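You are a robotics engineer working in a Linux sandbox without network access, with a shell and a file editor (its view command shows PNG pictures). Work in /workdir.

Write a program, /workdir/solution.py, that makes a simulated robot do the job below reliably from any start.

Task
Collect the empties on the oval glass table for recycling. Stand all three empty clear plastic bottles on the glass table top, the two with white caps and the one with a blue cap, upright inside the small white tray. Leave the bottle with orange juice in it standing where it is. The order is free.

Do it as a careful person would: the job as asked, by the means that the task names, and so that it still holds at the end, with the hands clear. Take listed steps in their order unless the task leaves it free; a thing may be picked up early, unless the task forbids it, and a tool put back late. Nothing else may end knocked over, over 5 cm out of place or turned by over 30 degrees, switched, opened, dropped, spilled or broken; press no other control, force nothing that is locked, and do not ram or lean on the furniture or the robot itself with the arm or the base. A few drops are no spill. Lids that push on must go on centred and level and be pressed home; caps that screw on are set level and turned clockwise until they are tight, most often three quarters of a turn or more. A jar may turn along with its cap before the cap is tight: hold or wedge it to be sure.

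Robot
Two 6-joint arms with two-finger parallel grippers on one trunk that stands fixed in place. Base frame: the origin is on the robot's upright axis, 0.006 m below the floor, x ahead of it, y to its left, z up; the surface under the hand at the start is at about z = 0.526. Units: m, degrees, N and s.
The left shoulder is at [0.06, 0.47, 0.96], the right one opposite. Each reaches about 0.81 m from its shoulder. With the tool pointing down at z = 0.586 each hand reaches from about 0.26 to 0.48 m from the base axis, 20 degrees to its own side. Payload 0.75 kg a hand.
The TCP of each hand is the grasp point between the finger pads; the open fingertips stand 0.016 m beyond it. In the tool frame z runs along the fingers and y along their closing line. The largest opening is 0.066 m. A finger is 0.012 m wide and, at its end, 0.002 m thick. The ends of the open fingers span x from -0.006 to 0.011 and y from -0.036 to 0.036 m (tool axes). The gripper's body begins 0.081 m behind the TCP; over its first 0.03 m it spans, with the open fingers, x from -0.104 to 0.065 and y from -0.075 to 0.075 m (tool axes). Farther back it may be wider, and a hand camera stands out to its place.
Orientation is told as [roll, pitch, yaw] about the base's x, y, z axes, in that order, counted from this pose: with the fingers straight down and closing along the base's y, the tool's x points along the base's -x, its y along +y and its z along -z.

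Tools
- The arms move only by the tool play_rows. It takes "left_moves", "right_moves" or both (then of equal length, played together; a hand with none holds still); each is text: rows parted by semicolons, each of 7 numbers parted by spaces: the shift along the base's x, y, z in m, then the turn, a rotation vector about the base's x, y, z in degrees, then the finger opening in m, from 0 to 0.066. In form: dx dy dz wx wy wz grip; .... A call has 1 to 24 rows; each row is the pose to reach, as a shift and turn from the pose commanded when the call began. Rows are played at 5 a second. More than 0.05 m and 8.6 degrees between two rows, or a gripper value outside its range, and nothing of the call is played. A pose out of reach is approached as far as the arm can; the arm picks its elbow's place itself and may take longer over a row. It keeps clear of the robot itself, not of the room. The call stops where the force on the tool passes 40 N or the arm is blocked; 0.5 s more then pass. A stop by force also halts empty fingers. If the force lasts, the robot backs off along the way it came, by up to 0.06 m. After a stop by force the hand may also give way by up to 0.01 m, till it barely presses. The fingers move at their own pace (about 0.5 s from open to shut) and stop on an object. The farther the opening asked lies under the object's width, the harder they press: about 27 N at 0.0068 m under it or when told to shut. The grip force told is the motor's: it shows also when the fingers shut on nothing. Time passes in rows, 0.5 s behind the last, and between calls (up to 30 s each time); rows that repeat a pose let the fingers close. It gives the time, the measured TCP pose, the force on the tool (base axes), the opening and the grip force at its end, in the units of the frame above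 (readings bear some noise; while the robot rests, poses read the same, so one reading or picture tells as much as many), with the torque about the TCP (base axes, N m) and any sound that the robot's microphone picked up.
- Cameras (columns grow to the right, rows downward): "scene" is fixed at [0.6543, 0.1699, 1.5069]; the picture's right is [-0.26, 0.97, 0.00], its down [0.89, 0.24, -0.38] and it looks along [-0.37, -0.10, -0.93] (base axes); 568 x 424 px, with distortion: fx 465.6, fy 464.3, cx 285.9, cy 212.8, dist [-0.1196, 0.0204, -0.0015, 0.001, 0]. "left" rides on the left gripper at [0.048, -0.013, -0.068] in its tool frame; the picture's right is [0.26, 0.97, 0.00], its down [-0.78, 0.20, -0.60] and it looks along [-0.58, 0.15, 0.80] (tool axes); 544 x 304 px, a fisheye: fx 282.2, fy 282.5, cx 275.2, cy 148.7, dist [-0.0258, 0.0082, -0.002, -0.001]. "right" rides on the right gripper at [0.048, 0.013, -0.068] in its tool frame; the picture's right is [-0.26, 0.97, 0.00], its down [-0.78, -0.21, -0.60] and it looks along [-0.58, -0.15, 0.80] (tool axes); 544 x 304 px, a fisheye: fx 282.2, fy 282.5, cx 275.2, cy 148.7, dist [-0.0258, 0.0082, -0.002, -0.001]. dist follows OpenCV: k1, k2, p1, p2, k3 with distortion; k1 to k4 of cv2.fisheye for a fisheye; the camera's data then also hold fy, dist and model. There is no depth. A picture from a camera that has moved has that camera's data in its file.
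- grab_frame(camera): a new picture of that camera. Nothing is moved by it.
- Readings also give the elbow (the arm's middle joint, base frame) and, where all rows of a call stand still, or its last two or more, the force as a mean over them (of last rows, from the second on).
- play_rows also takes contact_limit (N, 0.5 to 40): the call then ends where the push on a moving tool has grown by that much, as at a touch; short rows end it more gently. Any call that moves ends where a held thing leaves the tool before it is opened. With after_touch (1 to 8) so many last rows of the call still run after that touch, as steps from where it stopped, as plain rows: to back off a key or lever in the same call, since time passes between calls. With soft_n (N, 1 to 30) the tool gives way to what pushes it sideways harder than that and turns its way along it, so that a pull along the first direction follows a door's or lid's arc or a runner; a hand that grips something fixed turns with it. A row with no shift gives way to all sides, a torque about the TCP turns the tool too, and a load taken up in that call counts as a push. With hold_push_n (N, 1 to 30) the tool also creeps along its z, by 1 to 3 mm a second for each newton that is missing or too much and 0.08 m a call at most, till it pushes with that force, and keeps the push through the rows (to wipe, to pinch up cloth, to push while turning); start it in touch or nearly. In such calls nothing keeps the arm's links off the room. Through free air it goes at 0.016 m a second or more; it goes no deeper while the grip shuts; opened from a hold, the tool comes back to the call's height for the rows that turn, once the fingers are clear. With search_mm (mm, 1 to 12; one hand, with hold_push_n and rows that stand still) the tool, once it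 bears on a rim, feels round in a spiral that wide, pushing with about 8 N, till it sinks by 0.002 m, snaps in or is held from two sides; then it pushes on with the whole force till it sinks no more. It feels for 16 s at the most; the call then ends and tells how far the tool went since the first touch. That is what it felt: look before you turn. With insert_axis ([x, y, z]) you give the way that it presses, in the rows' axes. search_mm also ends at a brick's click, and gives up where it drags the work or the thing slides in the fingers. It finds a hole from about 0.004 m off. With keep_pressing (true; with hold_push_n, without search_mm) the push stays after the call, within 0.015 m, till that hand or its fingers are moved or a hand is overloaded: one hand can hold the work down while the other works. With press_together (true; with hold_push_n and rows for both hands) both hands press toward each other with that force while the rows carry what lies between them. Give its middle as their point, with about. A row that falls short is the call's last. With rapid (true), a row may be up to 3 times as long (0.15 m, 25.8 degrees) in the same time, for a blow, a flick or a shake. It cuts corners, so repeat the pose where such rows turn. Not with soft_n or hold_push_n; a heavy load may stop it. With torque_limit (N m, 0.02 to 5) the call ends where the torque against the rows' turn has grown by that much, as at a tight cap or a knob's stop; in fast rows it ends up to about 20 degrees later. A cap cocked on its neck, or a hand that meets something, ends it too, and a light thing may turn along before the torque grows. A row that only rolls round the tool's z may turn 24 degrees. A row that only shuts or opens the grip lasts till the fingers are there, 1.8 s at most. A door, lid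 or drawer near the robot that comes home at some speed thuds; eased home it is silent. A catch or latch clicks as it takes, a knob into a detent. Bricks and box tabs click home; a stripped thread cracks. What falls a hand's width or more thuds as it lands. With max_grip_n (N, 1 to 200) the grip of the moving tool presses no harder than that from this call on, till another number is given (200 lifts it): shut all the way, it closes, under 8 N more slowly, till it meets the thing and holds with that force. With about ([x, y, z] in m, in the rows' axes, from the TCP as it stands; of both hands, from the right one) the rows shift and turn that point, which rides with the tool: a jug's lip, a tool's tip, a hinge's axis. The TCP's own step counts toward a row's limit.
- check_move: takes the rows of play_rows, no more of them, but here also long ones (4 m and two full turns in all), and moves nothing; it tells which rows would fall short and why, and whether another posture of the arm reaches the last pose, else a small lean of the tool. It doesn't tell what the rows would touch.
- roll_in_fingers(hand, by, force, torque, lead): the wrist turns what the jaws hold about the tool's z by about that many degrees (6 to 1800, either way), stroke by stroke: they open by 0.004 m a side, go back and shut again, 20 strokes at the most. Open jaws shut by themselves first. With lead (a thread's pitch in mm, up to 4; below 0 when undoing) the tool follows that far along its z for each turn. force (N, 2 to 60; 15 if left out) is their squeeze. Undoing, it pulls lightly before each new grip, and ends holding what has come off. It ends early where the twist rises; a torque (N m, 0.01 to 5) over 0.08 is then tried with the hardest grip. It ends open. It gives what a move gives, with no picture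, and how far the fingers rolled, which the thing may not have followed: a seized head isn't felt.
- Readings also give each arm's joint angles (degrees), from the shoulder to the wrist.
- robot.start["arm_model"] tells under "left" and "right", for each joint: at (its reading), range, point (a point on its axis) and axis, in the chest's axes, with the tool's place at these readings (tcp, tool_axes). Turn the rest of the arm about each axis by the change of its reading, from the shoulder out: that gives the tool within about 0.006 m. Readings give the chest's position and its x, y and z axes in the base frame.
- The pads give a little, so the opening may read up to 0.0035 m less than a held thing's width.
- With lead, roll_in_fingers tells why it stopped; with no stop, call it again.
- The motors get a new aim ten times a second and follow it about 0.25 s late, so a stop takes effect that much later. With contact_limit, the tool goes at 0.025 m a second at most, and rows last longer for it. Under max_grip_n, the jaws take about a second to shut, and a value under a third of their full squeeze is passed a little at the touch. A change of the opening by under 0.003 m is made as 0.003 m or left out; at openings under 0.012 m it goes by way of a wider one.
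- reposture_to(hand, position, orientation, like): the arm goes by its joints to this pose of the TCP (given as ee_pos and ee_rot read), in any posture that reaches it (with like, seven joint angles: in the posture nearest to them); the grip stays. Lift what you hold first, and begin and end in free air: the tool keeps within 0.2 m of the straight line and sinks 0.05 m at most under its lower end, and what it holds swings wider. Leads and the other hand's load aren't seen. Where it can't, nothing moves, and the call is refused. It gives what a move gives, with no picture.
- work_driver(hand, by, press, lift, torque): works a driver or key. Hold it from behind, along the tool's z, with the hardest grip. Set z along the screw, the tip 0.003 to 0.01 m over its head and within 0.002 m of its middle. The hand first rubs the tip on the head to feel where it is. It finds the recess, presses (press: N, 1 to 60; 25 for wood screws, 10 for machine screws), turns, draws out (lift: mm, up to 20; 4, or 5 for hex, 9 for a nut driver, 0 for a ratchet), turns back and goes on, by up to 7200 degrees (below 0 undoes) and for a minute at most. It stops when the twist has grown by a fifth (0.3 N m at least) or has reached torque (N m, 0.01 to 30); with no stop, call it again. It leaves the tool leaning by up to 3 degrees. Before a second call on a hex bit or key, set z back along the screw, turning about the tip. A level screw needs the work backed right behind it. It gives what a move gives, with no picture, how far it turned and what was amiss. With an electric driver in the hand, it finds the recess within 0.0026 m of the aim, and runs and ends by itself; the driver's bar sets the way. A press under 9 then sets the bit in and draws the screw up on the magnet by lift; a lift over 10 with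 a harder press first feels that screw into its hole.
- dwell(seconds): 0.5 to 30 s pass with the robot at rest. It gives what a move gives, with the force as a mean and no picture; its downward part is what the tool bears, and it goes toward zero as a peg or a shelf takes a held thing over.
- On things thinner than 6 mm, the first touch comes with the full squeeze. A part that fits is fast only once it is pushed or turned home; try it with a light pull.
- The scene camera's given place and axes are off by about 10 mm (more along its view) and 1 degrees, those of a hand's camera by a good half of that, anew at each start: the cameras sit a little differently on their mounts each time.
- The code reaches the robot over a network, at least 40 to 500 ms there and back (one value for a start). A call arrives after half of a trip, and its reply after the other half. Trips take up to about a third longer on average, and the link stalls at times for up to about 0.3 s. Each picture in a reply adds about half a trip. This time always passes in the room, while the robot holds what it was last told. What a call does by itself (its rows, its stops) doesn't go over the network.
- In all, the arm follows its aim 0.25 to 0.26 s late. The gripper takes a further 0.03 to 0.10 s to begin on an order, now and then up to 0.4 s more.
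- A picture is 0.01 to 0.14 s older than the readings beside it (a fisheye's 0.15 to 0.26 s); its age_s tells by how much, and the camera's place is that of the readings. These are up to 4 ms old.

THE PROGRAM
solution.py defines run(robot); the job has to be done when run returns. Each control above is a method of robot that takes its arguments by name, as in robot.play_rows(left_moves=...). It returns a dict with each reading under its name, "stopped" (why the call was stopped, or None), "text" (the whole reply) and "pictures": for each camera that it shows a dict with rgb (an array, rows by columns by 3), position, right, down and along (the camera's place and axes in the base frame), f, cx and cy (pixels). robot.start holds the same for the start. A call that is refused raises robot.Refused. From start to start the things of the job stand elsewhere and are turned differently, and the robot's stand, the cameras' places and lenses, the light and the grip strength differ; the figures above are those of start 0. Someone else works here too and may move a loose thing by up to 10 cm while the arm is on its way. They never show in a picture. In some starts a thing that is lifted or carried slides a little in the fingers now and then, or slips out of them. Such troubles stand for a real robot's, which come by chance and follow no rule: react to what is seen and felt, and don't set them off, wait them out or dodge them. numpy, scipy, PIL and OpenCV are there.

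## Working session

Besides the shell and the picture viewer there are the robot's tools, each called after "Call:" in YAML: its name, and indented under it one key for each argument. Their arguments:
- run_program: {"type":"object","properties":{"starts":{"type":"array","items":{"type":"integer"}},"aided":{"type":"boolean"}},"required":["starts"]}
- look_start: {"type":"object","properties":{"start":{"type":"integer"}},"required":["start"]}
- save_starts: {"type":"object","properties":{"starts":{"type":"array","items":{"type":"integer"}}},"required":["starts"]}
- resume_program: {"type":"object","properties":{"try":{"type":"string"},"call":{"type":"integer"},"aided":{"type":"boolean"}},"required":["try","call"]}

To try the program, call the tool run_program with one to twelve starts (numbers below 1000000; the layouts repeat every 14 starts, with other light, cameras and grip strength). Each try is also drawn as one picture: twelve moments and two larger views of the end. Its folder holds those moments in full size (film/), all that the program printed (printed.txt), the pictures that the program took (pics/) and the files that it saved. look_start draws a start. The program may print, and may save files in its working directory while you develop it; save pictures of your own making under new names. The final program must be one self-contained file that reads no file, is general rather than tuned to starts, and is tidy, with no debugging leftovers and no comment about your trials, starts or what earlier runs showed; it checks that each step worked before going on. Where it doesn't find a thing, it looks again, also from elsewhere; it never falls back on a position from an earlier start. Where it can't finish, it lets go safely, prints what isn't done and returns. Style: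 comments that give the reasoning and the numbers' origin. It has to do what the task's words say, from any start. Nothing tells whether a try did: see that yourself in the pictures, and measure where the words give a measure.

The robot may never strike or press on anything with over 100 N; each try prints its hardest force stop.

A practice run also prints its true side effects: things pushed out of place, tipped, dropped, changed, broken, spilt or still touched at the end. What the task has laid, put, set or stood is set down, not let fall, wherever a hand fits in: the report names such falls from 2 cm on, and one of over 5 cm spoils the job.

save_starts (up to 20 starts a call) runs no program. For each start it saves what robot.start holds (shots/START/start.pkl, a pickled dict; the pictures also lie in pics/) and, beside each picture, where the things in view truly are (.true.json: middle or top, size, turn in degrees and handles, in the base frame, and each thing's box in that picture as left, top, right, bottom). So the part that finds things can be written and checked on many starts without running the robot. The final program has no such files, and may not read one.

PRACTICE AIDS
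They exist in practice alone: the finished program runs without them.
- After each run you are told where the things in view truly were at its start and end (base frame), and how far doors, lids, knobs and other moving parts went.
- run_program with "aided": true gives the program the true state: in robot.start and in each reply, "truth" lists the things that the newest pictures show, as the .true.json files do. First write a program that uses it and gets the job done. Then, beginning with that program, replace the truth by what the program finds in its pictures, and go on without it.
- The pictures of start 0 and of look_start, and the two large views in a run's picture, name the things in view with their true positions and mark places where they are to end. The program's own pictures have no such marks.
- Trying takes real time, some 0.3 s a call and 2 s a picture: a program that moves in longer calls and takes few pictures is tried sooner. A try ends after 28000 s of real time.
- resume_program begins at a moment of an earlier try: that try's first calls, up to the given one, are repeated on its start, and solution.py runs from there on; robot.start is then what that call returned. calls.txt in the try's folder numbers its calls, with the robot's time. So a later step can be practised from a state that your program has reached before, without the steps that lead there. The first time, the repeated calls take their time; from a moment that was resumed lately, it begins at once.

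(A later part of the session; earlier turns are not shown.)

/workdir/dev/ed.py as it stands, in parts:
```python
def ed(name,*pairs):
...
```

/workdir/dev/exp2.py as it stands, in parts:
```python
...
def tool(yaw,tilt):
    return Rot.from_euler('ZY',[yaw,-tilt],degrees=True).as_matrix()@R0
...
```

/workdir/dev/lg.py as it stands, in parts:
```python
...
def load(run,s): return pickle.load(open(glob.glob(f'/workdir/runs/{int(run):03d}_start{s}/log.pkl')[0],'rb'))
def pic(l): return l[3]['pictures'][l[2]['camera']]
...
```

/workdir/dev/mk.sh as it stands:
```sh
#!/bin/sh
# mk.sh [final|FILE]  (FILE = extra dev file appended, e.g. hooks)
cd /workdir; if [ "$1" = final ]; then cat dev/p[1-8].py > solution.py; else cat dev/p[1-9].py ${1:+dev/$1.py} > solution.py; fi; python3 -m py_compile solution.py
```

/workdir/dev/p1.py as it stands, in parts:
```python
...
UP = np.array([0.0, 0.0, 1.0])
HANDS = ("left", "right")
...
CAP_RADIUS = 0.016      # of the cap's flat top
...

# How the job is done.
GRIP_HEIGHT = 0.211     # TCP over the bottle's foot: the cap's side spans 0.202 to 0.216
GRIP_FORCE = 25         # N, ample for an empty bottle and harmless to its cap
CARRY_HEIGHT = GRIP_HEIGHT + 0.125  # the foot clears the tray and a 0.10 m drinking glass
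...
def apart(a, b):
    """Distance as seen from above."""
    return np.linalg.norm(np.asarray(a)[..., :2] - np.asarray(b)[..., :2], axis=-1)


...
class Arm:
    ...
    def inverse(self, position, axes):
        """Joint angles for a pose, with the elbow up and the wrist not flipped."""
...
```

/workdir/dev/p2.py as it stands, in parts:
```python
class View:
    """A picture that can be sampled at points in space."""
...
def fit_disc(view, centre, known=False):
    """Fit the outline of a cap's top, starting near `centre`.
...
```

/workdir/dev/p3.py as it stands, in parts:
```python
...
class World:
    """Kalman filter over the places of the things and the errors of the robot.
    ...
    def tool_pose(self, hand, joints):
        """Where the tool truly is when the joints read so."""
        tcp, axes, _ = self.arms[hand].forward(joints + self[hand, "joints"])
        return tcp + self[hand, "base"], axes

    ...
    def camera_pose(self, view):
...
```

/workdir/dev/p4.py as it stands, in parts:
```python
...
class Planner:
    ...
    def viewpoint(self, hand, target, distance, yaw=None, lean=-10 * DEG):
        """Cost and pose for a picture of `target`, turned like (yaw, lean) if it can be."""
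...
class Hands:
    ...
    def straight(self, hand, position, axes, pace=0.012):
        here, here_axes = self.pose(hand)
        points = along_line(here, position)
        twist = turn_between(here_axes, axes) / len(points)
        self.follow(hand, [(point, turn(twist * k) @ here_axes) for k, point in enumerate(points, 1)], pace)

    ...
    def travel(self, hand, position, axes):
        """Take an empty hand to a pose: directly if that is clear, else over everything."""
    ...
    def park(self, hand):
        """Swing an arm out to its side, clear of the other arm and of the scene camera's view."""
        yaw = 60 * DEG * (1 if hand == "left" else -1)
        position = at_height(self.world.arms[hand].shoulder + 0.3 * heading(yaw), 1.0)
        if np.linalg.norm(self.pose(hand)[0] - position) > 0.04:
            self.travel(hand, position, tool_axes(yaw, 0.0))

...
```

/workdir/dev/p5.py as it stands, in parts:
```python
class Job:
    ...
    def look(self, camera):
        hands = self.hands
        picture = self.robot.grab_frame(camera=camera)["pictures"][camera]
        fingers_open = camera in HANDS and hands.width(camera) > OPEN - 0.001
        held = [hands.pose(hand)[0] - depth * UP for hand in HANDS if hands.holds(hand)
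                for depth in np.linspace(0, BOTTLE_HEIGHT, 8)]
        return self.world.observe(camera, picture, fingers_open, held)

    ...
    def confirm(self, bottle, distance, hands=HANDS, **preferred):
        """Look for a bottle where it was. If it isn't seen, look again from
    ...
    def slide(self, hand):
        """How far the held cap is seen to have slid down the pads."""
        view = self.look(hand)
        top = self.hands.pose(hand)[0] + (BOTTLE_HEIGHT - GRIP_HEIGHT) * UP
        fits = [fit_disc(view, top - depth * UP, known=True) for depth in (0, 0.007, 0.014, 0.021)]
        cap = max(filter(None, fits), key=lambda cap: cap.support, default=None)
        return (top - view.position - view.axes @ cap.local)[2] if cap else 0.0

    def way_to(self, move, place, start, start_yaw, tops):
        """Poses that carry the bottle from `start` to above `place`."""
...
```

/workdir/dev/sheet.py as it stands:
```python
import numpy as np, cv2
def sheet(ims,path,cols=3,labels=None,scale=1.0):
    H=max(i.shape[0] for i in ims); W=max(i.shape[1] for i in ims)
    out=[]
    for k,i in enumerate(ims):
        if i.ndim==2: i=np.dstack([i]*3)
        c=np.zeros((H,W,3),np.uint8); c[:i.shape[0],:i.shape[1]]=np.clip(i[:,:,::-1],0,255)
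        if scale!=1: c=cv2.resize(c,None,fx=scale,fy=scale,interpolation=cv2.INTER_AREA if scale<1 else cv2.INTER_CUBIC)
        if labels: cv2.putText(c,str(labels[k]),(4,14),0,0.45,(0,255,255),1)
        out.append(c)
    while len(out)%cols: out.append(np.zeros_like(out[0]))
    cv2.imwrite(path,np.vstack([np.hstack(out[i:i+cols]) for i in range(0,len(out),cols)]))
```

```bash
cd /workdir; cat dev/p4.py
```

```text
# One bottle's move: the hand, its lean, its yaw at the bottle and the TCP's place in the tray.
Transfer = namedtuple("Transfer", "cost hand lean yaw slot")


class Planner:
    """Chooses poses and ways that are in reach and clear of trunk and bottles."""

    # Outline of fingers, camera, rail and motor in tool axes, for y of either
    # sign, as wide as the robot takes them when it keeps off its own trunk.
    HULL = np.array([[x, side * y, z] for side in (-1, 1) for x, y, z in (
        (0.01, 0.049, 0.016), (-0.01, 0.049, 0.016), (0.0, 0.017, 0.016),
        (0.027, 0.061, -0.06), (-0.027, 0.061, -0.06), (0.065, 0.018, -0.06), (0.065, 0.018, -0.09),
        (0.02, 0.075, -0.081), (-0.02, 0.075, -0.081), (0.035, 0.018, -0.05),
        (-0.075, 0.025, -0.085), (-0.104, 0.025, -0.1), (-0.13, 0.025, -0.11))])
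    TRUNK_X, TRUNK_Z = 0.177, 0.825     # the robot won't go behind and below this edge
    YAWS = np.arange(-90, 91, 15) * DEG     # counted from the arm's own direction
    LEANS = np.arange(-30, 56, 5) * DEG

    def __init__(self, world):
        self.world = world
        self.caution = 0.0      # grows when the robot finds a pose out of reach after all

    def bearing(self, hand, points):
        way = points - self.world.arms[hand].shoulder
        return np.arctan2(way[..., 1], way[..., 0])

    def tops(self, without=None):
        return [self.world.top(b) for b in self.world.bottles if b is not without]

    def strain(self, hand, positions, axes, tops, carrying=False):
        """For each pose: 0 with 2 cm to spare, 3 with nothing, infinite if it won't do."""
        arm = self.world.arms[hand]
        wrist = positions - WRIST * axes[..., 2] - arm.shoulder
        reach, out = np.linalg.norm(wrist, axis=-1), apart(wrist, (0, 0))
        # Upper arm and forearm, 0.303 m each, lie `fold` above and below the line to the wrist.
        slope, fold = np.arctan2(wrist[..., 2], out), np.arccos(np.minimum(reach / 0.606, 1))
        bend = slope - fold - np.arctan2(axes[..., 2, 2], (axes[..., :2, 2] * wrist[..., :2]).sum(axis=-1) / out)
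        hull = positions[..., None, :] + self.HULL @ np.swapaxes(axes, -1, -2)
        # The robot keeps off its trunk by its readings, which may show the hand nearer than it is.
        joints = arm.rough(self.bearing(hand, positions).mean(), 0.0)
        trunk_x = self.TRUNK_X + max(self.world.tool_pose(hand, joints)[0][0] - arm.forward(joints)[0][0], -0.005)
        room = [0.600 - reach, out - 0.16,                  # the elbow neither straight nor folded
                0.15 * (slope + fold - 11.5 * DEG),         # the shoulder's limit, at 0.15 m a radian
                0.15 * np.minimum(bend - 12 * DEG, 120 * DEG - bend),   # the wrist neither straight nor at its limit
                np.maximum(hull[..., 0] - trunk_x, hull[..., 2] - self.TRUNK_Z).min(axis=-1)]
        room = [np.min(room, axis=0) - self.caution]
        for top in tops:
            above = hull[..., 2] - top[2]
            # The neck begins to widen 3 cm under the top.
            beside = apart(hull, top) - np.where(above > -0.03, CAP_RADIUS, BOTTLE_RADIUS)
            room.append(np.maximum(above, beside).min(axis=-1) - 0.003)
            if carrying:
                # The foot is a long lever from the fingers, so its gaps count half.
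                gap = np.maximum(positions[..., 2] - GRIP_HEIGHT - top[2], apart(positions, top) - 2 * BOTTLE_RADIUS)
                room.append(gap / 2)
        # The limits have 5 mm in hand, so that a move once begun can be ended.
        return np.interp(np.min(room, axis=0), (-0.005, 0, 0.006, 0.012, 0.02), (20, 3, 0.5, 0.15, 0), left=np.inf)

    def viewpoint(self, hand, target, distance, yaw=None, lean=-10 * DEG):
        """Cost and pose for a picture of `target`, turned like (yaw, lean) if it can be."""
        ahead = self.bearing(hand, target)
        yaws, leans = np.meshgrid(ahead + self.YAWS, self.LEANS)
        axes = tool_axes(yaws, leans)
        # A little above the picture's middle, where the fingers hide nothing.
        offset, mount = self.world.mounts[hand]
        positions = target - axes @ (offset + distance * mount @ unit(np.array([0, -0.18, 1])))
        costs = (np.abs(leans - lean) + 0.5 * np.abs(yaws - (ahead if yaw is None else yaw))
                 + self.strain(hand, positions, axes, self.tops()))
        best = np.unravel_index(costs.argmin(), costs.shape)
        return costs[best], (positions[best], axes[best])

    def stances(self, hand, grip, tops):
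        """For each lean, the cost and best yaw for holding a bottle at `grip` and above it.

        Leaning the fingers outwards gains reach. The bottle keeps its angle to
        the fingers, so it has to be set down with the lean that it was taken with.
        """
        yaws = self.bearing(hand, grip) + self.YAWS
        axes = tool_axes(yaws, self.LEANS[:, None])
        costs = self.LEANS[:, None] ** 2 + 0.1 * np.abs(self.LEANS[:, None]) + 0.05 * np.abs(self.YAWS)
        for position in (grip, at_height(grip, self.world.table + CARRY_HEIGHT)):
            costs = costs + 0.5 * self.strain(hand, np.broadcast_to(position, axes.shape[:-1]), axes, tops, True)
        return costs.min(axis=1), yaws[costs.argmin(axis=1)]

    def slots(self, tops):
        """The TCP's place for a bottle in each quarter of the tray that has room."""
        centre, yaw = self.world.rim()
        centre = at_height(centre, self.world.table + TRAY_FLOOR + GRIP_HEIGHT)
        limit = TRAY_HALF - TRAY_WALL - BOTTLE_RADIUS + self.world["tray"][3] * np.array([1, -1])
        # 20 mm from the walls leaves some 30 mm between neighbours; other gaps
        # are for when a neighbour stands off its place.
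        gaps = sorted(itertools.product(np.arange(0.008, 0.05, 0.004), repeat=2),
                      key=lambda gap: apart(gap, (0.02, 0.02)))
        slots = []
        for quarter in itertools.product((-1, 1), repeat=2):
            places = centre + (quarter * (limit - gaps)) @ turn(UP * yaw)[:, :2].T
            slots += [p for p in places if all(apart(p, top) > 2 * BOTTLE_RADIUS + 0.018 for top in tops)][:1]
        return slots

    def transfer(self, hands, grip, slot, tops):
        """The easiest way to take a bottle from `grip` to `slot`."""
        options = []
        detours = 0.03 * sum(apart(along_line(grip, slot), top).min() < 2 * BOTTLE_RADIUS + 0.02 for top in tops)
        for hand in hands:
            (take, yaws), (leave, _) = self.stances(hand, grip, tops), self.stances(hand, slot, tops)
            best = np.argmin(take + leave)
            options.append(Transfer(take[best] + leave[best] + detours, hand, self.LEANS[best], yaws[best], slot))
        return min(options, key=lambda option: option.cost)

    def next_transfer(self, waiting, first=None, hands=HANDS):
        """The bottle to move now and how, so that the others' moves stay easy too.

        `first` and `hands` narrow the choice for this move only.
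        """
        world = self.world
        fixed = [world.top(b) for b in world.bottles if b not in waiting]

        def search(bottles, slots, standing, choice, hands):
            # A bottle that has to be left costs far more than any move.
            best = (100.0 * len(bottles), None, None)
            for bottle, i in itertools.product(choice, range(len(slots))):
                rest = [b for b in bottles if b is not bottle]
                move = self.transfer(hands, world.grip(bottle), slots[i], standing + [world.top(b) for b in rest])
                if move.cost < best[0]:
                    placed = standing + [slots[i] + (BOTTLE_HEIGHT - GRIP_HEIGHT) * UP]
                    total = move.cost + search(rest, slots[:i] + slots[i + 1:], placed, rest, HANDS)[0]
                    best = min(best, (total, bottle, move), key=lambda option: option[0])
            return best

        return search(waiting, self.slots(fixed), fixed, [first] if first else waiting, hands)[1:]

    def raised(self, hand, position, axes, z):
        """The place at least z high above a pose, drawn in as far as the reach demands."""
        position = at_height(position, max(position[2], z))
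        arm = position - WRIST * axes[:, 2] - self.world.arms[hand].shoulder
        excess = np.hypot(*arm[:2]) - np.sqrt((0.587 - self.caution) ** 2 - arm[2] ** 2)
        return position - max(excess, 0) * unit(at_height(arm, 0))

    def route(self, hand, lean, ends, yaws, tops):
        """Poses that carry a bottle between two places, round the others or else over them."""
        ends = np.array(ends)
        twists = np.array(yaws) - self.bearing(hand, ends)

        def axes_at(points):
            gone, left = apart(points, ends[0]), apart(points, ends[1])
            return tool_axes(self.bearing(hand, points) + np.interp(gone / (gone + left + 1e-9), (0, 1), twists), lean)

        over = self.world.table + GRIP_HEIGHT + BOTTLE_HEIGHT + 0.045
        nodes = [*ends, *(self.raised(hand, end, axes_at(end), over) for end in ends)]
        nodes += [at_height(top, ends[1, 2]) + 0.125 * heading(k * np.pi / 4) for top in tops for k in range(8)]
        nodes += [ends.mean(axis=0) + [0.1, 0, 0]]   # a way round the trunk
        nodes = np.array(nodes)
        points = np.linspace(nodes[:, None], nodes, 16)
        strain = self.strain(hand, points, axes_at(points), tops, True)
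        # Each corner counts as 5 cm, and a tight stretch up to 30 times its length.
        costs = (0.05 + np.linalg.norm(nodes[:, None] - nodes, axis=-1)) * (1 + 30 * strain.mean(axis=0))
        totals, onward = dijkstra(np.where(np.isfinite(costs), costs, 0), indices=1, return_predecessors=True)
        if not np.isfinite(totals[0]):
            raise Setback("there is no clear way to the tray")
        way, node = [], 0
        while node != 1:
            way += [*along_line(nodes[node], nodes[onward[node]])]
            node = onward[node]
        return [(point, axes_at(point)) for point in way[:-1]] + [(ends[1], tool_axes(yaws[1], lean))]


class Hands:
    """Moves the tools to true poses, allowing for the soft, sticky joints."""

    # Measured on the first three joints: how far they give for each N m, and how
    # far friction leaves them behind their command when they turn up or down.
    GIVE = np.array([0.30, 0.42, 0.13, 0, 0, 0]) * DEG
    LAG_UP = np.array([0.06, 0.88, 0.25, 0, 0, 0]) * DEG
    LAG_DOWN = np.array([0.06, 1.34, 0.29, 0, 0, 0]) * DEG

    def __init__(self, robot, world, planner):
        self.robot, self.world, self.planner = robot, world, planner
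        self.reply = robot.start
        self.opening = {hand: OPEN for hand in HANDS}

    def joints(self, hand):
        """The joints' readings, taken from the TCP's, which are finer."""
        return self.world.arms[hand].inverse(*read_pose(self.reply, hand))

    def pose(self, hand):
        return self.world.tool_pose(hand, self.joints(hand))

    def width(self, hand):
        return self.reply[hand + "_width"]

    def holds(self, hand):
        return self.opening[hand] == 0 and self.width(hand) > 0.012

    def solve(self, hand, poses):
        return [self.joints(hand)] + [self.world.joints_for(hand, *pose) for pose in poses]

    def rows(self, hand, poses):
        """Text of the rows that lead from the first of the poses through the others."""
        (origin, origin_axes), opening = poses[0], self.opening[hand]
        return ";".join(" ".join(f"{value:.4f}" for value in
                                 (*(position - origin), *turn_between(origin_axes, axes) / DEG, opening))
                        for position, axes in poses[1:])

    def check_reach(self, hand, poses):
        """Ask the robot whether it can take these poses, before anything is touched."""
        readings = [self.world.arms[hand].forward(joints)[:2] for joints in self.solve(hand, poses)]
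        if "fall short" in self.robot.check_move(**{hand + "_moves": self.rows(hand, readings)})["text"]:
            self.planner.caution += 0.004
            raise Setback("a pose is out of reach")

    def play(self, hand, poses, **options):
        for first in range(0, len(poses) - 1, 24):
            self.reply = self.robot.play_rows(**{hand + "_moves": self.rows(hand, poses[first:first + 25])}, **options)
            if self.reply["stopped"]:
                raise Setback(self.reply["stopped"])

    def follow(self, hand, poses, pace):
        """Go through true poses, `pace` metres a row, turning the joints evenly between them."""
        arm, path = self.world.arms[hand], self.solve(hand, poses)
        # The force reading is the motors' torque, told as a force at the wrist,
        # so it shows how far the command is ahead of the joints now.
        _, axes, jacobian = arm.forward(path[0])
        force = np.array(self.reply[hand + "_force"])
        lag = -self.GIVE * (jacobian.T @ np.r_[force, np.cross(-WRIST * axes[:, 2], force)])
        commands = [arm.forward(path[0] + lag)[:2]]
        for before, after in zip(path, path[1:]):
            count = int(np.abs(after - before).max() / (0.1 * DEG)) + 1
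            # Friction builds up over the first fifth of a degree or so.
            limit = 5 * np.abs(after - before) / count
            for joints in np.linspace(before, after, count + 1)[1:]:
                lag = lag + np.clip(np.where(after > before, self.LAG_UP, -self.LAG_DOWN) - lag, -limit, limit)
                command = arm.forward(joints + lag)[:2]
                if (np.linalg.norm(command[0] - commands[-1][0]) > pace
                        or np.trace(command[1] @ commands[-1][1].T) < 1 + 2 * np.cos(7 * DEG)):
                    commands.append(command)
        # The last row is repeated so that the arm is at rest for a picture.
        self.play(hand, commands + [command] * 3)
        if np.linalg.norm(self.pose(hand)[0] - poses[-1][0]) > 0.04:
            raise Setback("the arm didn't get where it was sent")

    def straight(self, hand, position, axes, pace=0.012):
        here, here_axes = self.pose(hand)
        points = along_line(here, position)
        twist = turn_between(here_axes, axes) / len(points)
        self.follow(hand, [(point, turn(twist * k) @ here_axes) for k, point in enumerate(points, 1)], pace)

    def settle(self, hand, position, axes):
        """A straight move, and up to two more for what friction leaves of it."""
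        for _ in range(3):
            self.straight(hand, position, axes)
            miss = np.linalg.norm(self.pose(hand)[0] - position)
            if miss < 0.0025:
                return
        if miss > 0.008:
            raise Setback("the arm didn't get where it was sent")

    def travel(self, hand, position, axes):
        """Take an empty hand to a pose: directly if that is clear, else over everything."""
        start, goal = self.solve(hand, [(position, axes)])
        points, turns = zip(*(self.world.tool_pose(hand, joints) for joints in np.linspace(start, goal, 30)))
        strain = self.planner.strain(hand, np.array(points), np.array(turns), self.planner.tops())
        poses = []
        if not strain.max() <= min(1, max(strain[0], strain[-1]) + 0.05):
            for end, end_axes in (self.pose(hand), (position, axes)):
                poses.append((self.planner.raised(hand, end, end_axes, TRAVEL_Z), end_axes))
        self.follow(hand, poses + [(position, axes)], 0.035)

    def park(self, hand):
        """Swing an arm out to its side, clear of the other arm and of the scene camera's view."""
        yaw = 60 * DEG * (1 if hand == "left" else -1)
        position = at_height(self.world.arms[hand].shoulder + 0.3 * heading(yaw), 1.0)
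        if np.linalg.norm(self.pose(hand)[0] - position) > 0.04:
            self.travel(hand, position, tool_axes(yaw, 0.0))

    def set_fingers(self, hand, opening):
        self.opening[hand] = opening
        self.play(hand, [self.pose(hand)] * 3, max_grip_n=GRIP_FORCE)

    def touch_down(self, hand, expected):
        """Lower the held bottle till it stands, which should be with the TCP at height `expected`.

        Friction upsets the robot's own force stop, so go in steps of 2.5 mm:
        in free air the tool follows each, and on the floor it stalls while the
        upward force grows by 2 to 9 N a step.
        """
        sliding, stalls = [self.reply[hand + "_force"][2]], 0
        while self.pose(hand)[0][2] > expected - 0.02:
            position, axes = self.pose(hand)
            self.play(hand, [(position, axes), (position - 0.0025 * UP, axes)])
            height, force = self.pose(hand)[0][2], self.reply[hand + "_force"][2]
            stalls = stalls + 1 if position[2] - height < 0.001 else 0
            # Friction alone can feign 5 N, so an early touch has to be firmer than that.
            needed = 12 if not stalls else 8 if height > expected + 0.005 else 3
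            if force - np.median(sliding) > needed or stalls == 7:
                return
            sliding += [] if stalls else [force]
        raise Setback("the bottle found nothing to stand on")
```

```bash
cd /workdir; cat dev/p5.py dev/p9.py; cat dev/ed.py; cat dev/slides.py
```

```text
class Job:
    def __init__(self, robot):
        self.robot = robot
        self.world = World(robot.start)
        self.planner = Planner(self.world)
        self.hands = Hands(robot, self.world, self.planner)
        self.held = None        # the bottle in the hand, where it was gripped, and its move
        self.regrips = 0

    def empties(self):
        return [b for b in self.world.bottles if b.kind in ("white", "blue")]

    def waiting(self):
        return [b for b in self.empties() if not self.world.in_tray(self.world.top(b))]

    def look(self, camera):
        hands = self.hands
        picture = self.robot.grab_frame(camera=camera)["pictures"][camera]
        fingers_open = camera in HANDS and hands.width(camera) > OPEN - 0.001
        held = [hands.pose(hand)[0] - depth * UP for hand in HANDS if hands.holds(hand)
                for depth in np.linspace(0, BOTTLE_HEIGHT, 8)]
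        return self.world.observe(camera, picture, fingers_open, held)

    def look_at(self, target, distance, hands=HANDS, **preferred):
        """Take a picture with whichever hand gets there best. False if none does."""
        views = {hand: self.planner.viewpoint(hand, target, distance, **preferred) for hand in hands}
        hand = min(views, key=lambda hand: views[hand][0] + 0.01 * apart(target, self.world.arms[hand].shoulder))
        cost, pose = views[hand]
        if not np.isfinite(cost):
            return False
        self.hands.park(HANDS[1 - HANDS.index(hand)])
        self.hands.travel(hand, *pose)
        self.look(hand)
        return True

    def confirm(self, bottle, distance, hands=HANDS, **preferred):
        """Look for a bottle where it was. If it isn't seen, look again from
        straight above, where only its own body lies behind the cap."""
        world = self.world
        top, since = world.top(bottle), world.pictures
        self.look_at(top, distance, hands, **preferred)
        if bottle.seen <= since:
            self.look_at(top, 0.2, hands, lean=-30 * DEG)
        if bottle.seen <= since < world.pictures:
            world.forget(bottle)
            world.vacant.append(top)

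    def survey(self):
        """Find the tray and all four bottles anew, by the hands' cameras where need be."""
        world = self.world

        def complete():
            kinds = [b.kind for b in world.bottles]
            return world.rim_seen.min() >= since and "juice" in kinds and len(self.empties()) >= 3

        for hand in HANDS:
            self.hands.park(hand)
        self.look("scene")
        since = world.pictures
        if world.rim() and not complete():
            self.look_at(world.rim()[0], TRAY_VIEW)
        for bottle in list(world.bottles):
            if bottle.seen < since or bottle.kind == "unknown" or len(self.empties()) > 3:
                self.confirm(bottle, FAR_VIEW)
        # A hand's camera takes in about 0.2 by 0.3 m between the fingers.
        spots = [np.array([x, y, world.table + BOTTLE_HEIGHT])
                 for x in (0.28, 0.45, 0.62) for y in np.linspace(-0.72, 0.72, 7)]
        known = np.mean(self.planner.tops() or spots, axis=0)
        for spot in sorted(spots, key=lambda spot: apart(spot, known)):
            if not complete():
                self.look_at(spot, 0.33)
        if not world.rim():
            raise Setback("the tray wasn't found")

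    def take(self, bottle, hand):
        """Look closely at a bottle, grip its cap and lift it. Returns the move that is begun."""
        world, planner, hands = self.world, self.planner, self.hands

        def check(distance, **preferred):
            self.confirm(bottle, distance, [hand], **preferred)
            if bottle not in self.waiting():
                raise Setback("the empty bottle isn't where it was")

        # The rim shows how this hand is tilted, and the cap where it truly is.
        self.look_at(world.rim()[0], TRAY_VIEW, [hand])
        check(FAR_VIEW)
        _, move = planner.next_transfer(self.waiting(), bottle, [hand])
        if move is None:
            raise Setback("the bottle is out of reach")
        axes = tool_axes(move.yaw, move.lean)
        check(NEAR_VIEW, yaw=move.yaw, lean=min(move.lean, 0))
        grip = world.grip(bottle)
        lifted = at_height(grip, world.table + CARRY_HEIGHT)
        way = self.way_to(move, move.slot, lifted, move.yaw, planner.tops(bottle))
        hands.check_reach(hand, [(grip, axes), (lifted, axes), way[-1], (move.slot, way[-1][1])])

        # From 4 cm up the fingertips are still 1.5 cm over the cap.
        hands.straight(hand, grip + 0.04 * UP, axes)
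        self.look(hand)
        if bottle.seen < world.pictures:
            check(NEAR_VIEW, yaw=move.yaw)
            hands.straight(hand, world.grip(bottle) + 0.04 * UP, axes)
        hands.settle(hand, world.grip(bottle), axes)
        self.look(hand)
        if np.linalg.norm(world.grip(bottle) - hands.pose(hand)[0]) > 0.0025:
            hands.settle(hand, world.grip(bottle), axes)
        grip = hands.pose(hand)[0]
        self.held = bottle, grip, move
        hands.set_fingers(hand, 0)
        # The cap is 33 mm wide, and the pads give by up to 3.5 mm.
        if not 0.028 < hands.width(hand) < 0.036:
            hands.set_fingers(hand, OPEN)
            raise Setback("the fingers didn't close on the cap")
        world.forget(bottle)
        hands.straight(hand, at_height(grip, lifted[2]), axes)
        # The pads reach 11 mm below the cap. A weaker hold is renewed, but not endlessly.
        if self.slide(hand) > 0.012 and self.regrips < 4:
            self.regrips += 1
            raise Setback("the cap has slid to the fingertips")
        return move

    def slide(self, hand):
        """How far the held cap is seen to have slid down the pads."""
        view = self.look(hand)
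        top = self.hands.pose(hand)[0] + (BOTTLE_HEIGHT - GRIP_HEIGHT) * UP
        fits = [fit_disc(view, top - depth * UP, known=True) for depth in (0, 0.007, 0.014, 0.021)]
        cap = max(filter(None, fits), key=lambda cap: cap.support, default=None)
        return (top - view.position - view.axes @ cap.local)[2] if cap else 0.0

    def way_to(self, move, place, start, start_yaw, tops):
        """Poses that carry the bottle from `start` to above `place`."""
        costs, yaws = self.planner.stances(move.hand, place, tops)
        row = np.argmin(np.abs(Planner.LEANS - move.lean))
        if not np.isfinite(costs[row]):
            raise Setback("the place for the bottle is out of reach")
        ends = start, at_height(place, self.world.table + CARRY_HEIGHT)
        return self.planner.route(move.hand, move.lean, ends, (start_yaw, yaws[row]), tops)

    def carry(self, move, place):
        """Bring the held bottle above a place; returns the tool's axes there."""
        position, axes = self.hands.pose(move.hand)
        way = self.way_to(move, place, position, tool_yaw(axes), self.planner.tops())
        self.hands.follow(move.hand, way, 0.02)
        return way[-1][1]

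    def deliver(self, move):
        """Carry the held bottle over the tray, make sure that is still there, and stand it in."""
        world = self.world

        def nearest_slot(place):
            slots = self.planner.slots(self.planner.tops())
            if not slots:
                raise Setback("no free place in the tray was seen")
            return min(slots, key=lambda slot: apart(slot, place))

        slot = move.slot
        for attempt in range(3):
            self.look("scene")
            slot = nearest_slot(slot)
            axes = self.carry(move, slot)
            since = world.pictures
            self.look("scene")
            self.look(move.hand)
            # The arm may hide the rim from both cameras. Then a second
            # look from where the bottle was taken has to do.
            if (world.rim_seen.min() > since or attempt) and apart(nearest_slot(slot), slot) < 0.008:
                return self.set_down(move.hand, nearest_slot(slot), axes)
            self.carry(move, self.held[1])
        raise Setback("the tray doesn't stay where it is")

    def set_down(self, hand, place, axes):
        hands = self.hands
        hands.settle(hand, place + 0.04 * UP, axes)
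        # A cap can slide 24 mm before it leaves the pads, so from there on the foot may touch.
        hands.straight(hand, place + 0.024 * UP, axes, 0.008)
        hands.touch_down(hand, place[2])
        self.let_go(hand)

    def let_go(self, hand):
        """Open the fingers and take them up off the cap without brushing it."""
        world, hands = self.world, self.hands
        if hands.holds(hand):
            # A gap of 4 mm a side lets the bottle settle but not rock.
            hands.set_fingers(hand, 0.041)
            world.put(self.held[0], hands.pose(hand)[0], 0.006)
        hands.set_fingers(hand, OPEN)
        self.look(hand)
        position, axes = hands.pose(hand)
        for top in self.planner.tops():
            if 0.008 < apart(top, position) < 0.03 and position[2] < top[2] + 0.02:
                position = at_height(top, position[2])
                hands.straight(hand, position, axes)
        hands.straight(hand, self.planner.raised(hand, position, axes, world.table + GRIP_HEIGHT + 0.07), axes)

    def put_back(self, hand):
        """Stand the held bottle where it was taken from or, with no way there, right below."""
        hands, (_, place, move) = self.hands, self.held
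        position, axes = hands.pose(hand)
        try:
            hands.straight(hand, at_height(position, self.world.table + CARRY_HEIGHT), axes)
            self.set_down(hand, place, self.carry(move, place))
        except Setback:
            if hands.holds(hand):
                hands.touch_down(hand, place[2])
            self.let_go(hand)

    def free_hands(self):
        """After a setback a hand may still hold a bottle, or stand beside a cap."""
        for hand in HANDS:
            if self.hands.holds(hand):
                self.put_back(hand)
            elif self.hands.opening[hand] < OPEN or self.hands.pose(hand)[0][2] < self.world.table + 0.25:
                self.let_go(hand)


def run(robot):
    job, standing, idle = Job(robot), 0, 0
    # Three bottles and the last look take four rounds; the rest are for setbacks.
    for rounds_left in reversed(range(14)):
        try:
            job.free_hands()
            job.survey()
            standing = len(job.empties()) - len(job.waiting())
            bottle, move = job.planner.next_transfer(job.waiting())
            idle = 0 if bottle else idle + 1
            if standing >= 3 or idle == 2 or not rounds_left:
                break
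            if bottle:
                job.deliver(job.take(bottle, move.hand))
        except (Setback, robot.Refused) as setback:
            print(f"Looking again: {setback}")
    print("All three empties stand in the tray." if standing >= 3 else
          f"Not done: only {standing} of the three empties were seen standing in the tray.")


import pickle as _pickle, sys as _sys, traceback as _tb
_run, _Job = run, Job
class _Spy:
    def __init__(s, robot):
        s._r = robot; s.start = robot.start; s.Refused = robot.Refused; s.log = [('start', 'start', {}, robot.start, None)]; s.job = None
    def __getattr__(s, name):
        def call(**kw):
            f, names = _sys._getframe(1), []
            while f and f.f_code.co_name not in ('step', 'run'):
                names.append(f.f_code.co_name); f = f.f_back
            rep = getattr(s._r, name)(**kw); w = s.job.world
            st = {k: w[k].copy() for k in w.blocks if not isinstance(k, Bottle)}; st['bottles'] = [(b.kind, w[b].copy(), b.seen) for b in w.bottles]
            s.log.append(('/'.join(n for n in names[::-1] if n not in ('play', 'follow')), name, kw, rep, st)); return rep
        return call
class Job(_Job):
    def __init__(s, robot):
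        robot.job = s; _Job.__init__(s, robot)
def run(robot):
    spy = _Spy(robot)
    try: _run(spy)
    except Exception: print(_tb.format_exc()[-900:])
    finally: _pickle.dump(spy.log, open('log.pkl', 'wb'))
def ed(name,*pairs):
    p=f'/workdir/dev/{name}.py'; s=open(p).read()
    for a,b in zip(pairs[::2],pairs[1::2]):
        if isinstance(a,tuple):
            i=s.index(a[0]); j=s.index(a[1],i) if a[1] else len(s); s=s[:i]+b+s[j:]
        else:
            assert s.count(a)==1,(s.count(a),a); s=s.replace(a,b)
    open(p,'w').write(s)
import sys; sys.path.insert(0,'/workdir/dev')
from lg import *
out=[]
for d in sorted(d for r in sys.argv[1:] for d in glob.glob(f'/workdir/runs/{int(r):03d}_start*')):
    L=pickle.load(open(d+'/log.pkl','rb')); W=World(L[0][3]); o=[]
    for i,l in enumerate(L):
        if l[0] in('deliver/look','take/slide/look') and l[2]['camera']!='scene':
            h=l[2]['camera']
            for k in W.blocks: W.state[W.blocks[k]]=L[i+1][4][k]
            v=View(h,pic(l)); off,mt=W.mounts[h]; tool=v.axes@mt.T; v.joints=W.arms[h].inverse(v.position-tool@off,tool); v.position,v.axes=W.camera_pose(v)
            top=W.tool_pose(h,v.joints)[0]+.009*UP
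            c=max(filter(None,(fit_disc(v,top-s*UP,True) for s in (0,.007,.014,.021))),key=lambda c:c.support,default=None)
            o.append((' ' if l[0][0]=='t' else '>')+('%d'%round((top-v.position-v.axes@c.local)[2]*1e3) if c else 'None@%d'%i))
    out.append(d[23:]+':'+''.join(o))
print('; '.join(out))
```

```bash
cd /workdir/dev; cat > /tmp/e.py <<'EOF'
import sys; sys.path.insert(0,'/workdir/dev')
from ed import ed
ed('p1',
'''GRIP_HEIGHT = 0.211     # TCP over the bottle's foot: the cap's side spans 0.202 to 0.216
''',
'''# The TCP's height over the bottle's foot: the cap's side spans 0.202 to 0.216. Any
# lower, the fingertips would bear on the neck's cone, which squeezes it out of them.
GRIP_HEIGHT = 0.211
''',
'''# How the job is done.
''','')
ed('p5',
('''        """Take a picture with whichever hand gets there best.''','''    def confirm('''),
'''        """Take a picture with whichever hand gets there best, if any does."""
        views = {hand: self.planner.viewpoint(hand, target, distance, **preferred) for hand in hands}
        hand = min(views, key=lambda hand: views[hand][0] + 0.01 * apart(target, self.world.arms[hand].shoulder))
        cost, pose = views[hand]
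        if np.isfinite(cost):
            self.hands.park(HANDS[1 - HANDS.index(hand)])
            self.hands.travel(hand, *pose)
            self.look(hand)

''',
'''        # The pads reach 11 mm below the cap. A weaker hold is renewed, but not endlessly.
        if self.slide(hand) > 0.012 and''',
'''        # The pads reach 7 mm below the cap, and a slide is seen to within 3 mm.
        # A weaker hold is renewed, but not endlessly.
        if self.slide(hand) > 0.010 and''',
('''        fits = [fit_disc(view, top - depth''','''    def way_to('''),
'''        fits = [fit_disc(view, top - depth * UP, known=True) for depth in (0, 0.006, 0.012, 0.018)]
        for cap in sorted(filter(None, fits), key=lambda cap: -cap.support):
            seen = view.position + view.axes @ cap.local
            if apart(seen, top) < CAP_RADIUS / 2:   # else it isn't between the pads
                return top[2] - seen[2]
        return 0.0

''',
'''        # A cap can slide 24 mm before it leaves the pads, so from there on the foot may touch.
        hands.straight(hand, place + 0.024 * UP, axes, 0.008)''',
'''        # A cap can slide 21 mm before it leaves the pads, so from there on the foot may touch.
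        hands.straight(hand, place + 0.021 * UP, axes, 0.008)''')
EOF
python3 /tmp/e.py; sh mk.sh; cat > slides.py <<'EOF'
import sys; sys.path.insert(0,'/workdir/dev')
from lg import *
out=[]
for d in sorted(d for r in sys.argv[1:] for d in glob.glob(f'/workdir/runs/{int(r):03d}_start*')):
    L=pickle.load(open(d+'/log.pkl','rb')); W=World(L[0][3]); o=[]
    up=.009 if int(d[14:17])<18 else .005
    for i,l in enumerate(L):
        if l[0] in('deliver/look','take/slide/look') and l[2]['camera']!='scene':
            h=l[2]['camera']
            for k in W.blocks: W.state[W.blocks[k]]=L[i+1][4][k]
            v=View(h,pic(l)); off,mt=W.mounts[h]; tool=v.axes@mt.T; v.joints=W.arms[h].inverse(v.position-tool@off,tool); v.position,v.axes=W.camera_pose(v)
            top=W.tool_pose(h,v.joints)[0]+up*UP
            r='None@%d'%i
            for c in sorted(filter(None,(fit_disc(v,top-s*UP,True) for s in (0,.006,.012,.018))),key=lambda c:-c.support):
                s=v.position+v.axes@c.local
                if apart(s,top)<.008: r='%d/%d'%(round((top-s)[2]*1e3),round(apart(s,top)*1e3)); break
            o.append((' ' if l[0][0]=='t' else '>')+r)
    out.append(d[23:]+':'+''.join(o))
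print('\n'.join(out))
EOF
python3 slides.py 17 18
```

```text
104729: 0/0>-1/0 1/1>1/1 1/1>0/1
133337: -1/2>1/2 1/1>0/1 3/1>3/0
217645: 1/2>0/2 0/2>0/1 1/1>0/1
271828: 1/0>1/0 0/1>1/1 1/0>2/1
318211: 24/4 13/4 0/6>7/5 -1/4>-1/4 0/0>0/0
420013: None@20 2/4>1/3 0/2>0/2 2/2>2/1
523417: 0/2>0/2 1/0>2/0 0/1>0/0
611953: 1/2>1/1 0/1>0/1 0/3>0/3
712331: 0/2>0/2 1/0>1/1 0/2>0/3
817504: 1/1>1/2 -3/1>-3/1 -3/1>-3/2
902117: -1/1>-1/0 0/0>0/0 2/3>2/2
950006: 9/0 -1/0>-1/0 1/1>1/1 3/2>2/3
1072: -1/1>-1/1 0/0>0/0 -2/3>-2/2
318211: 1/1>1/2 -1/2>-2/2 -3/2>-4/2
420013: -1/2>-1/2 -1/0>-1/0 -1/1>-1/1
456797: 1/1>0/1 -3/1>-3/1 2/1>2/1
73340: 1/1>0/1 -1/2>-1/2 -1/2>-1/1
88871: 1/1>1/1 1/1>0/1 1/1>1/1
```

```bash
cd /workdir/dev; cat > /tmp/e.py <<'EOF'
import sys; sys.path.insert(0,'/workdir/dev')
from ed import ed
ed('p1',
('''# The TCP's height over the bottle's foot''','''GRIP_FORCE'''),
'''# How the job is done. The cap's side spans 0.202 to 0.216 m over the foot: the
# pads are to cover it while the fingertips stay off the widening neck below.
GRIP_HEIGHT = 0.211     # TCP over the bottle's foot
''')
EOF
python3 /tmp/e.py; sh mk.sh; python3 - <<'EOF'
import random
random.seed(5)
used=set()
for name in 'ABCD':
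    out=[]
    for lay in range(14):
        s=random.randrange(8000,70000)*14+lay
        out.append(s)
    print(name,out)
EOF
cat dist.py
```

```text
A [683508, 346361, 792584, 440947, 841586, 745491, 976702, 884093, 790854, 710243, 958240, 598315, 138612, 883035]
B [539210, 823943, 977524, 340497, 707438, 159577, 938580, 255913, 215874, 453119, 542370, 908807, 338238, 461355]
C [610890, 205549, 638584, 340763, 124030, 782857, 310848, 486479, 368432, 279057, 952752, 907897, 814560, 469321]
D [258426, 811063, 843376, 177999, 239320, 678949, 678516, 520135, 228250, 233333, 113634, 911523, 116884, 304177]
"""dist.py RUN : find disturbances in aided runs: things that jumped while no hand was near; in-hand slides"""
import sys; sys.path.insert(0,'/workdir/dev')
from lg import *
for d in sorted(d for r in sys.argv[1:] for d in glob.glob(f'/workdir/runs/{int(r):03d}_start*')):
    L=pickle.load(open(d+'/log.pkl','rb')); known={}; out=''; rel=None
    for i,(t,m,kw,r,st) in enumerate(L):
        if 'left_ee_pos' not in r: continue
        T=r.get('truth') or []; tcps={h:np.array(r[h+'_ee_pos']) for h in HANDS}; hold=[h for h in HANDS if .012<r[h+'_width']<.038]
        if not hold: rel=None
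        for x in T:
            if 'cap' in x['name']: continue
            c=np.array(x['centre']); K=known.setdefault(x['name'],[]); near=min(apart(c,p) for p in tcps.values())<0.04
            if not any(apart(c,k)<0.004 for k in K):
                if not near and sum(1 for k in K if k[3]==0)>=(3 if 'empty' in x['name'] else 1): out+=f' | {i} {t} {x["name"]} moved to {c}'
                K.append(np.r_[c,near])
            if hold and apart(c,tcps[hold[0]])<0.05 and 'empty' in x['name']:
                dz=tcps[hold[0]][2]-c[2]
                if rel is not None and (abs(dz-rel[0])>0.004 or abs(x['tilt']-rel[1])>3): out+=f' | {i} {t} slid {1e3*(dz-rel[0]):.0f} tilt {x["tilt"]}'
                rel=dz,x['tilt']
        if r.get('stopped'): out+=f' | {i} {t} {r["stopped"][:60]}'
    if out: print(d[14:],out)
```

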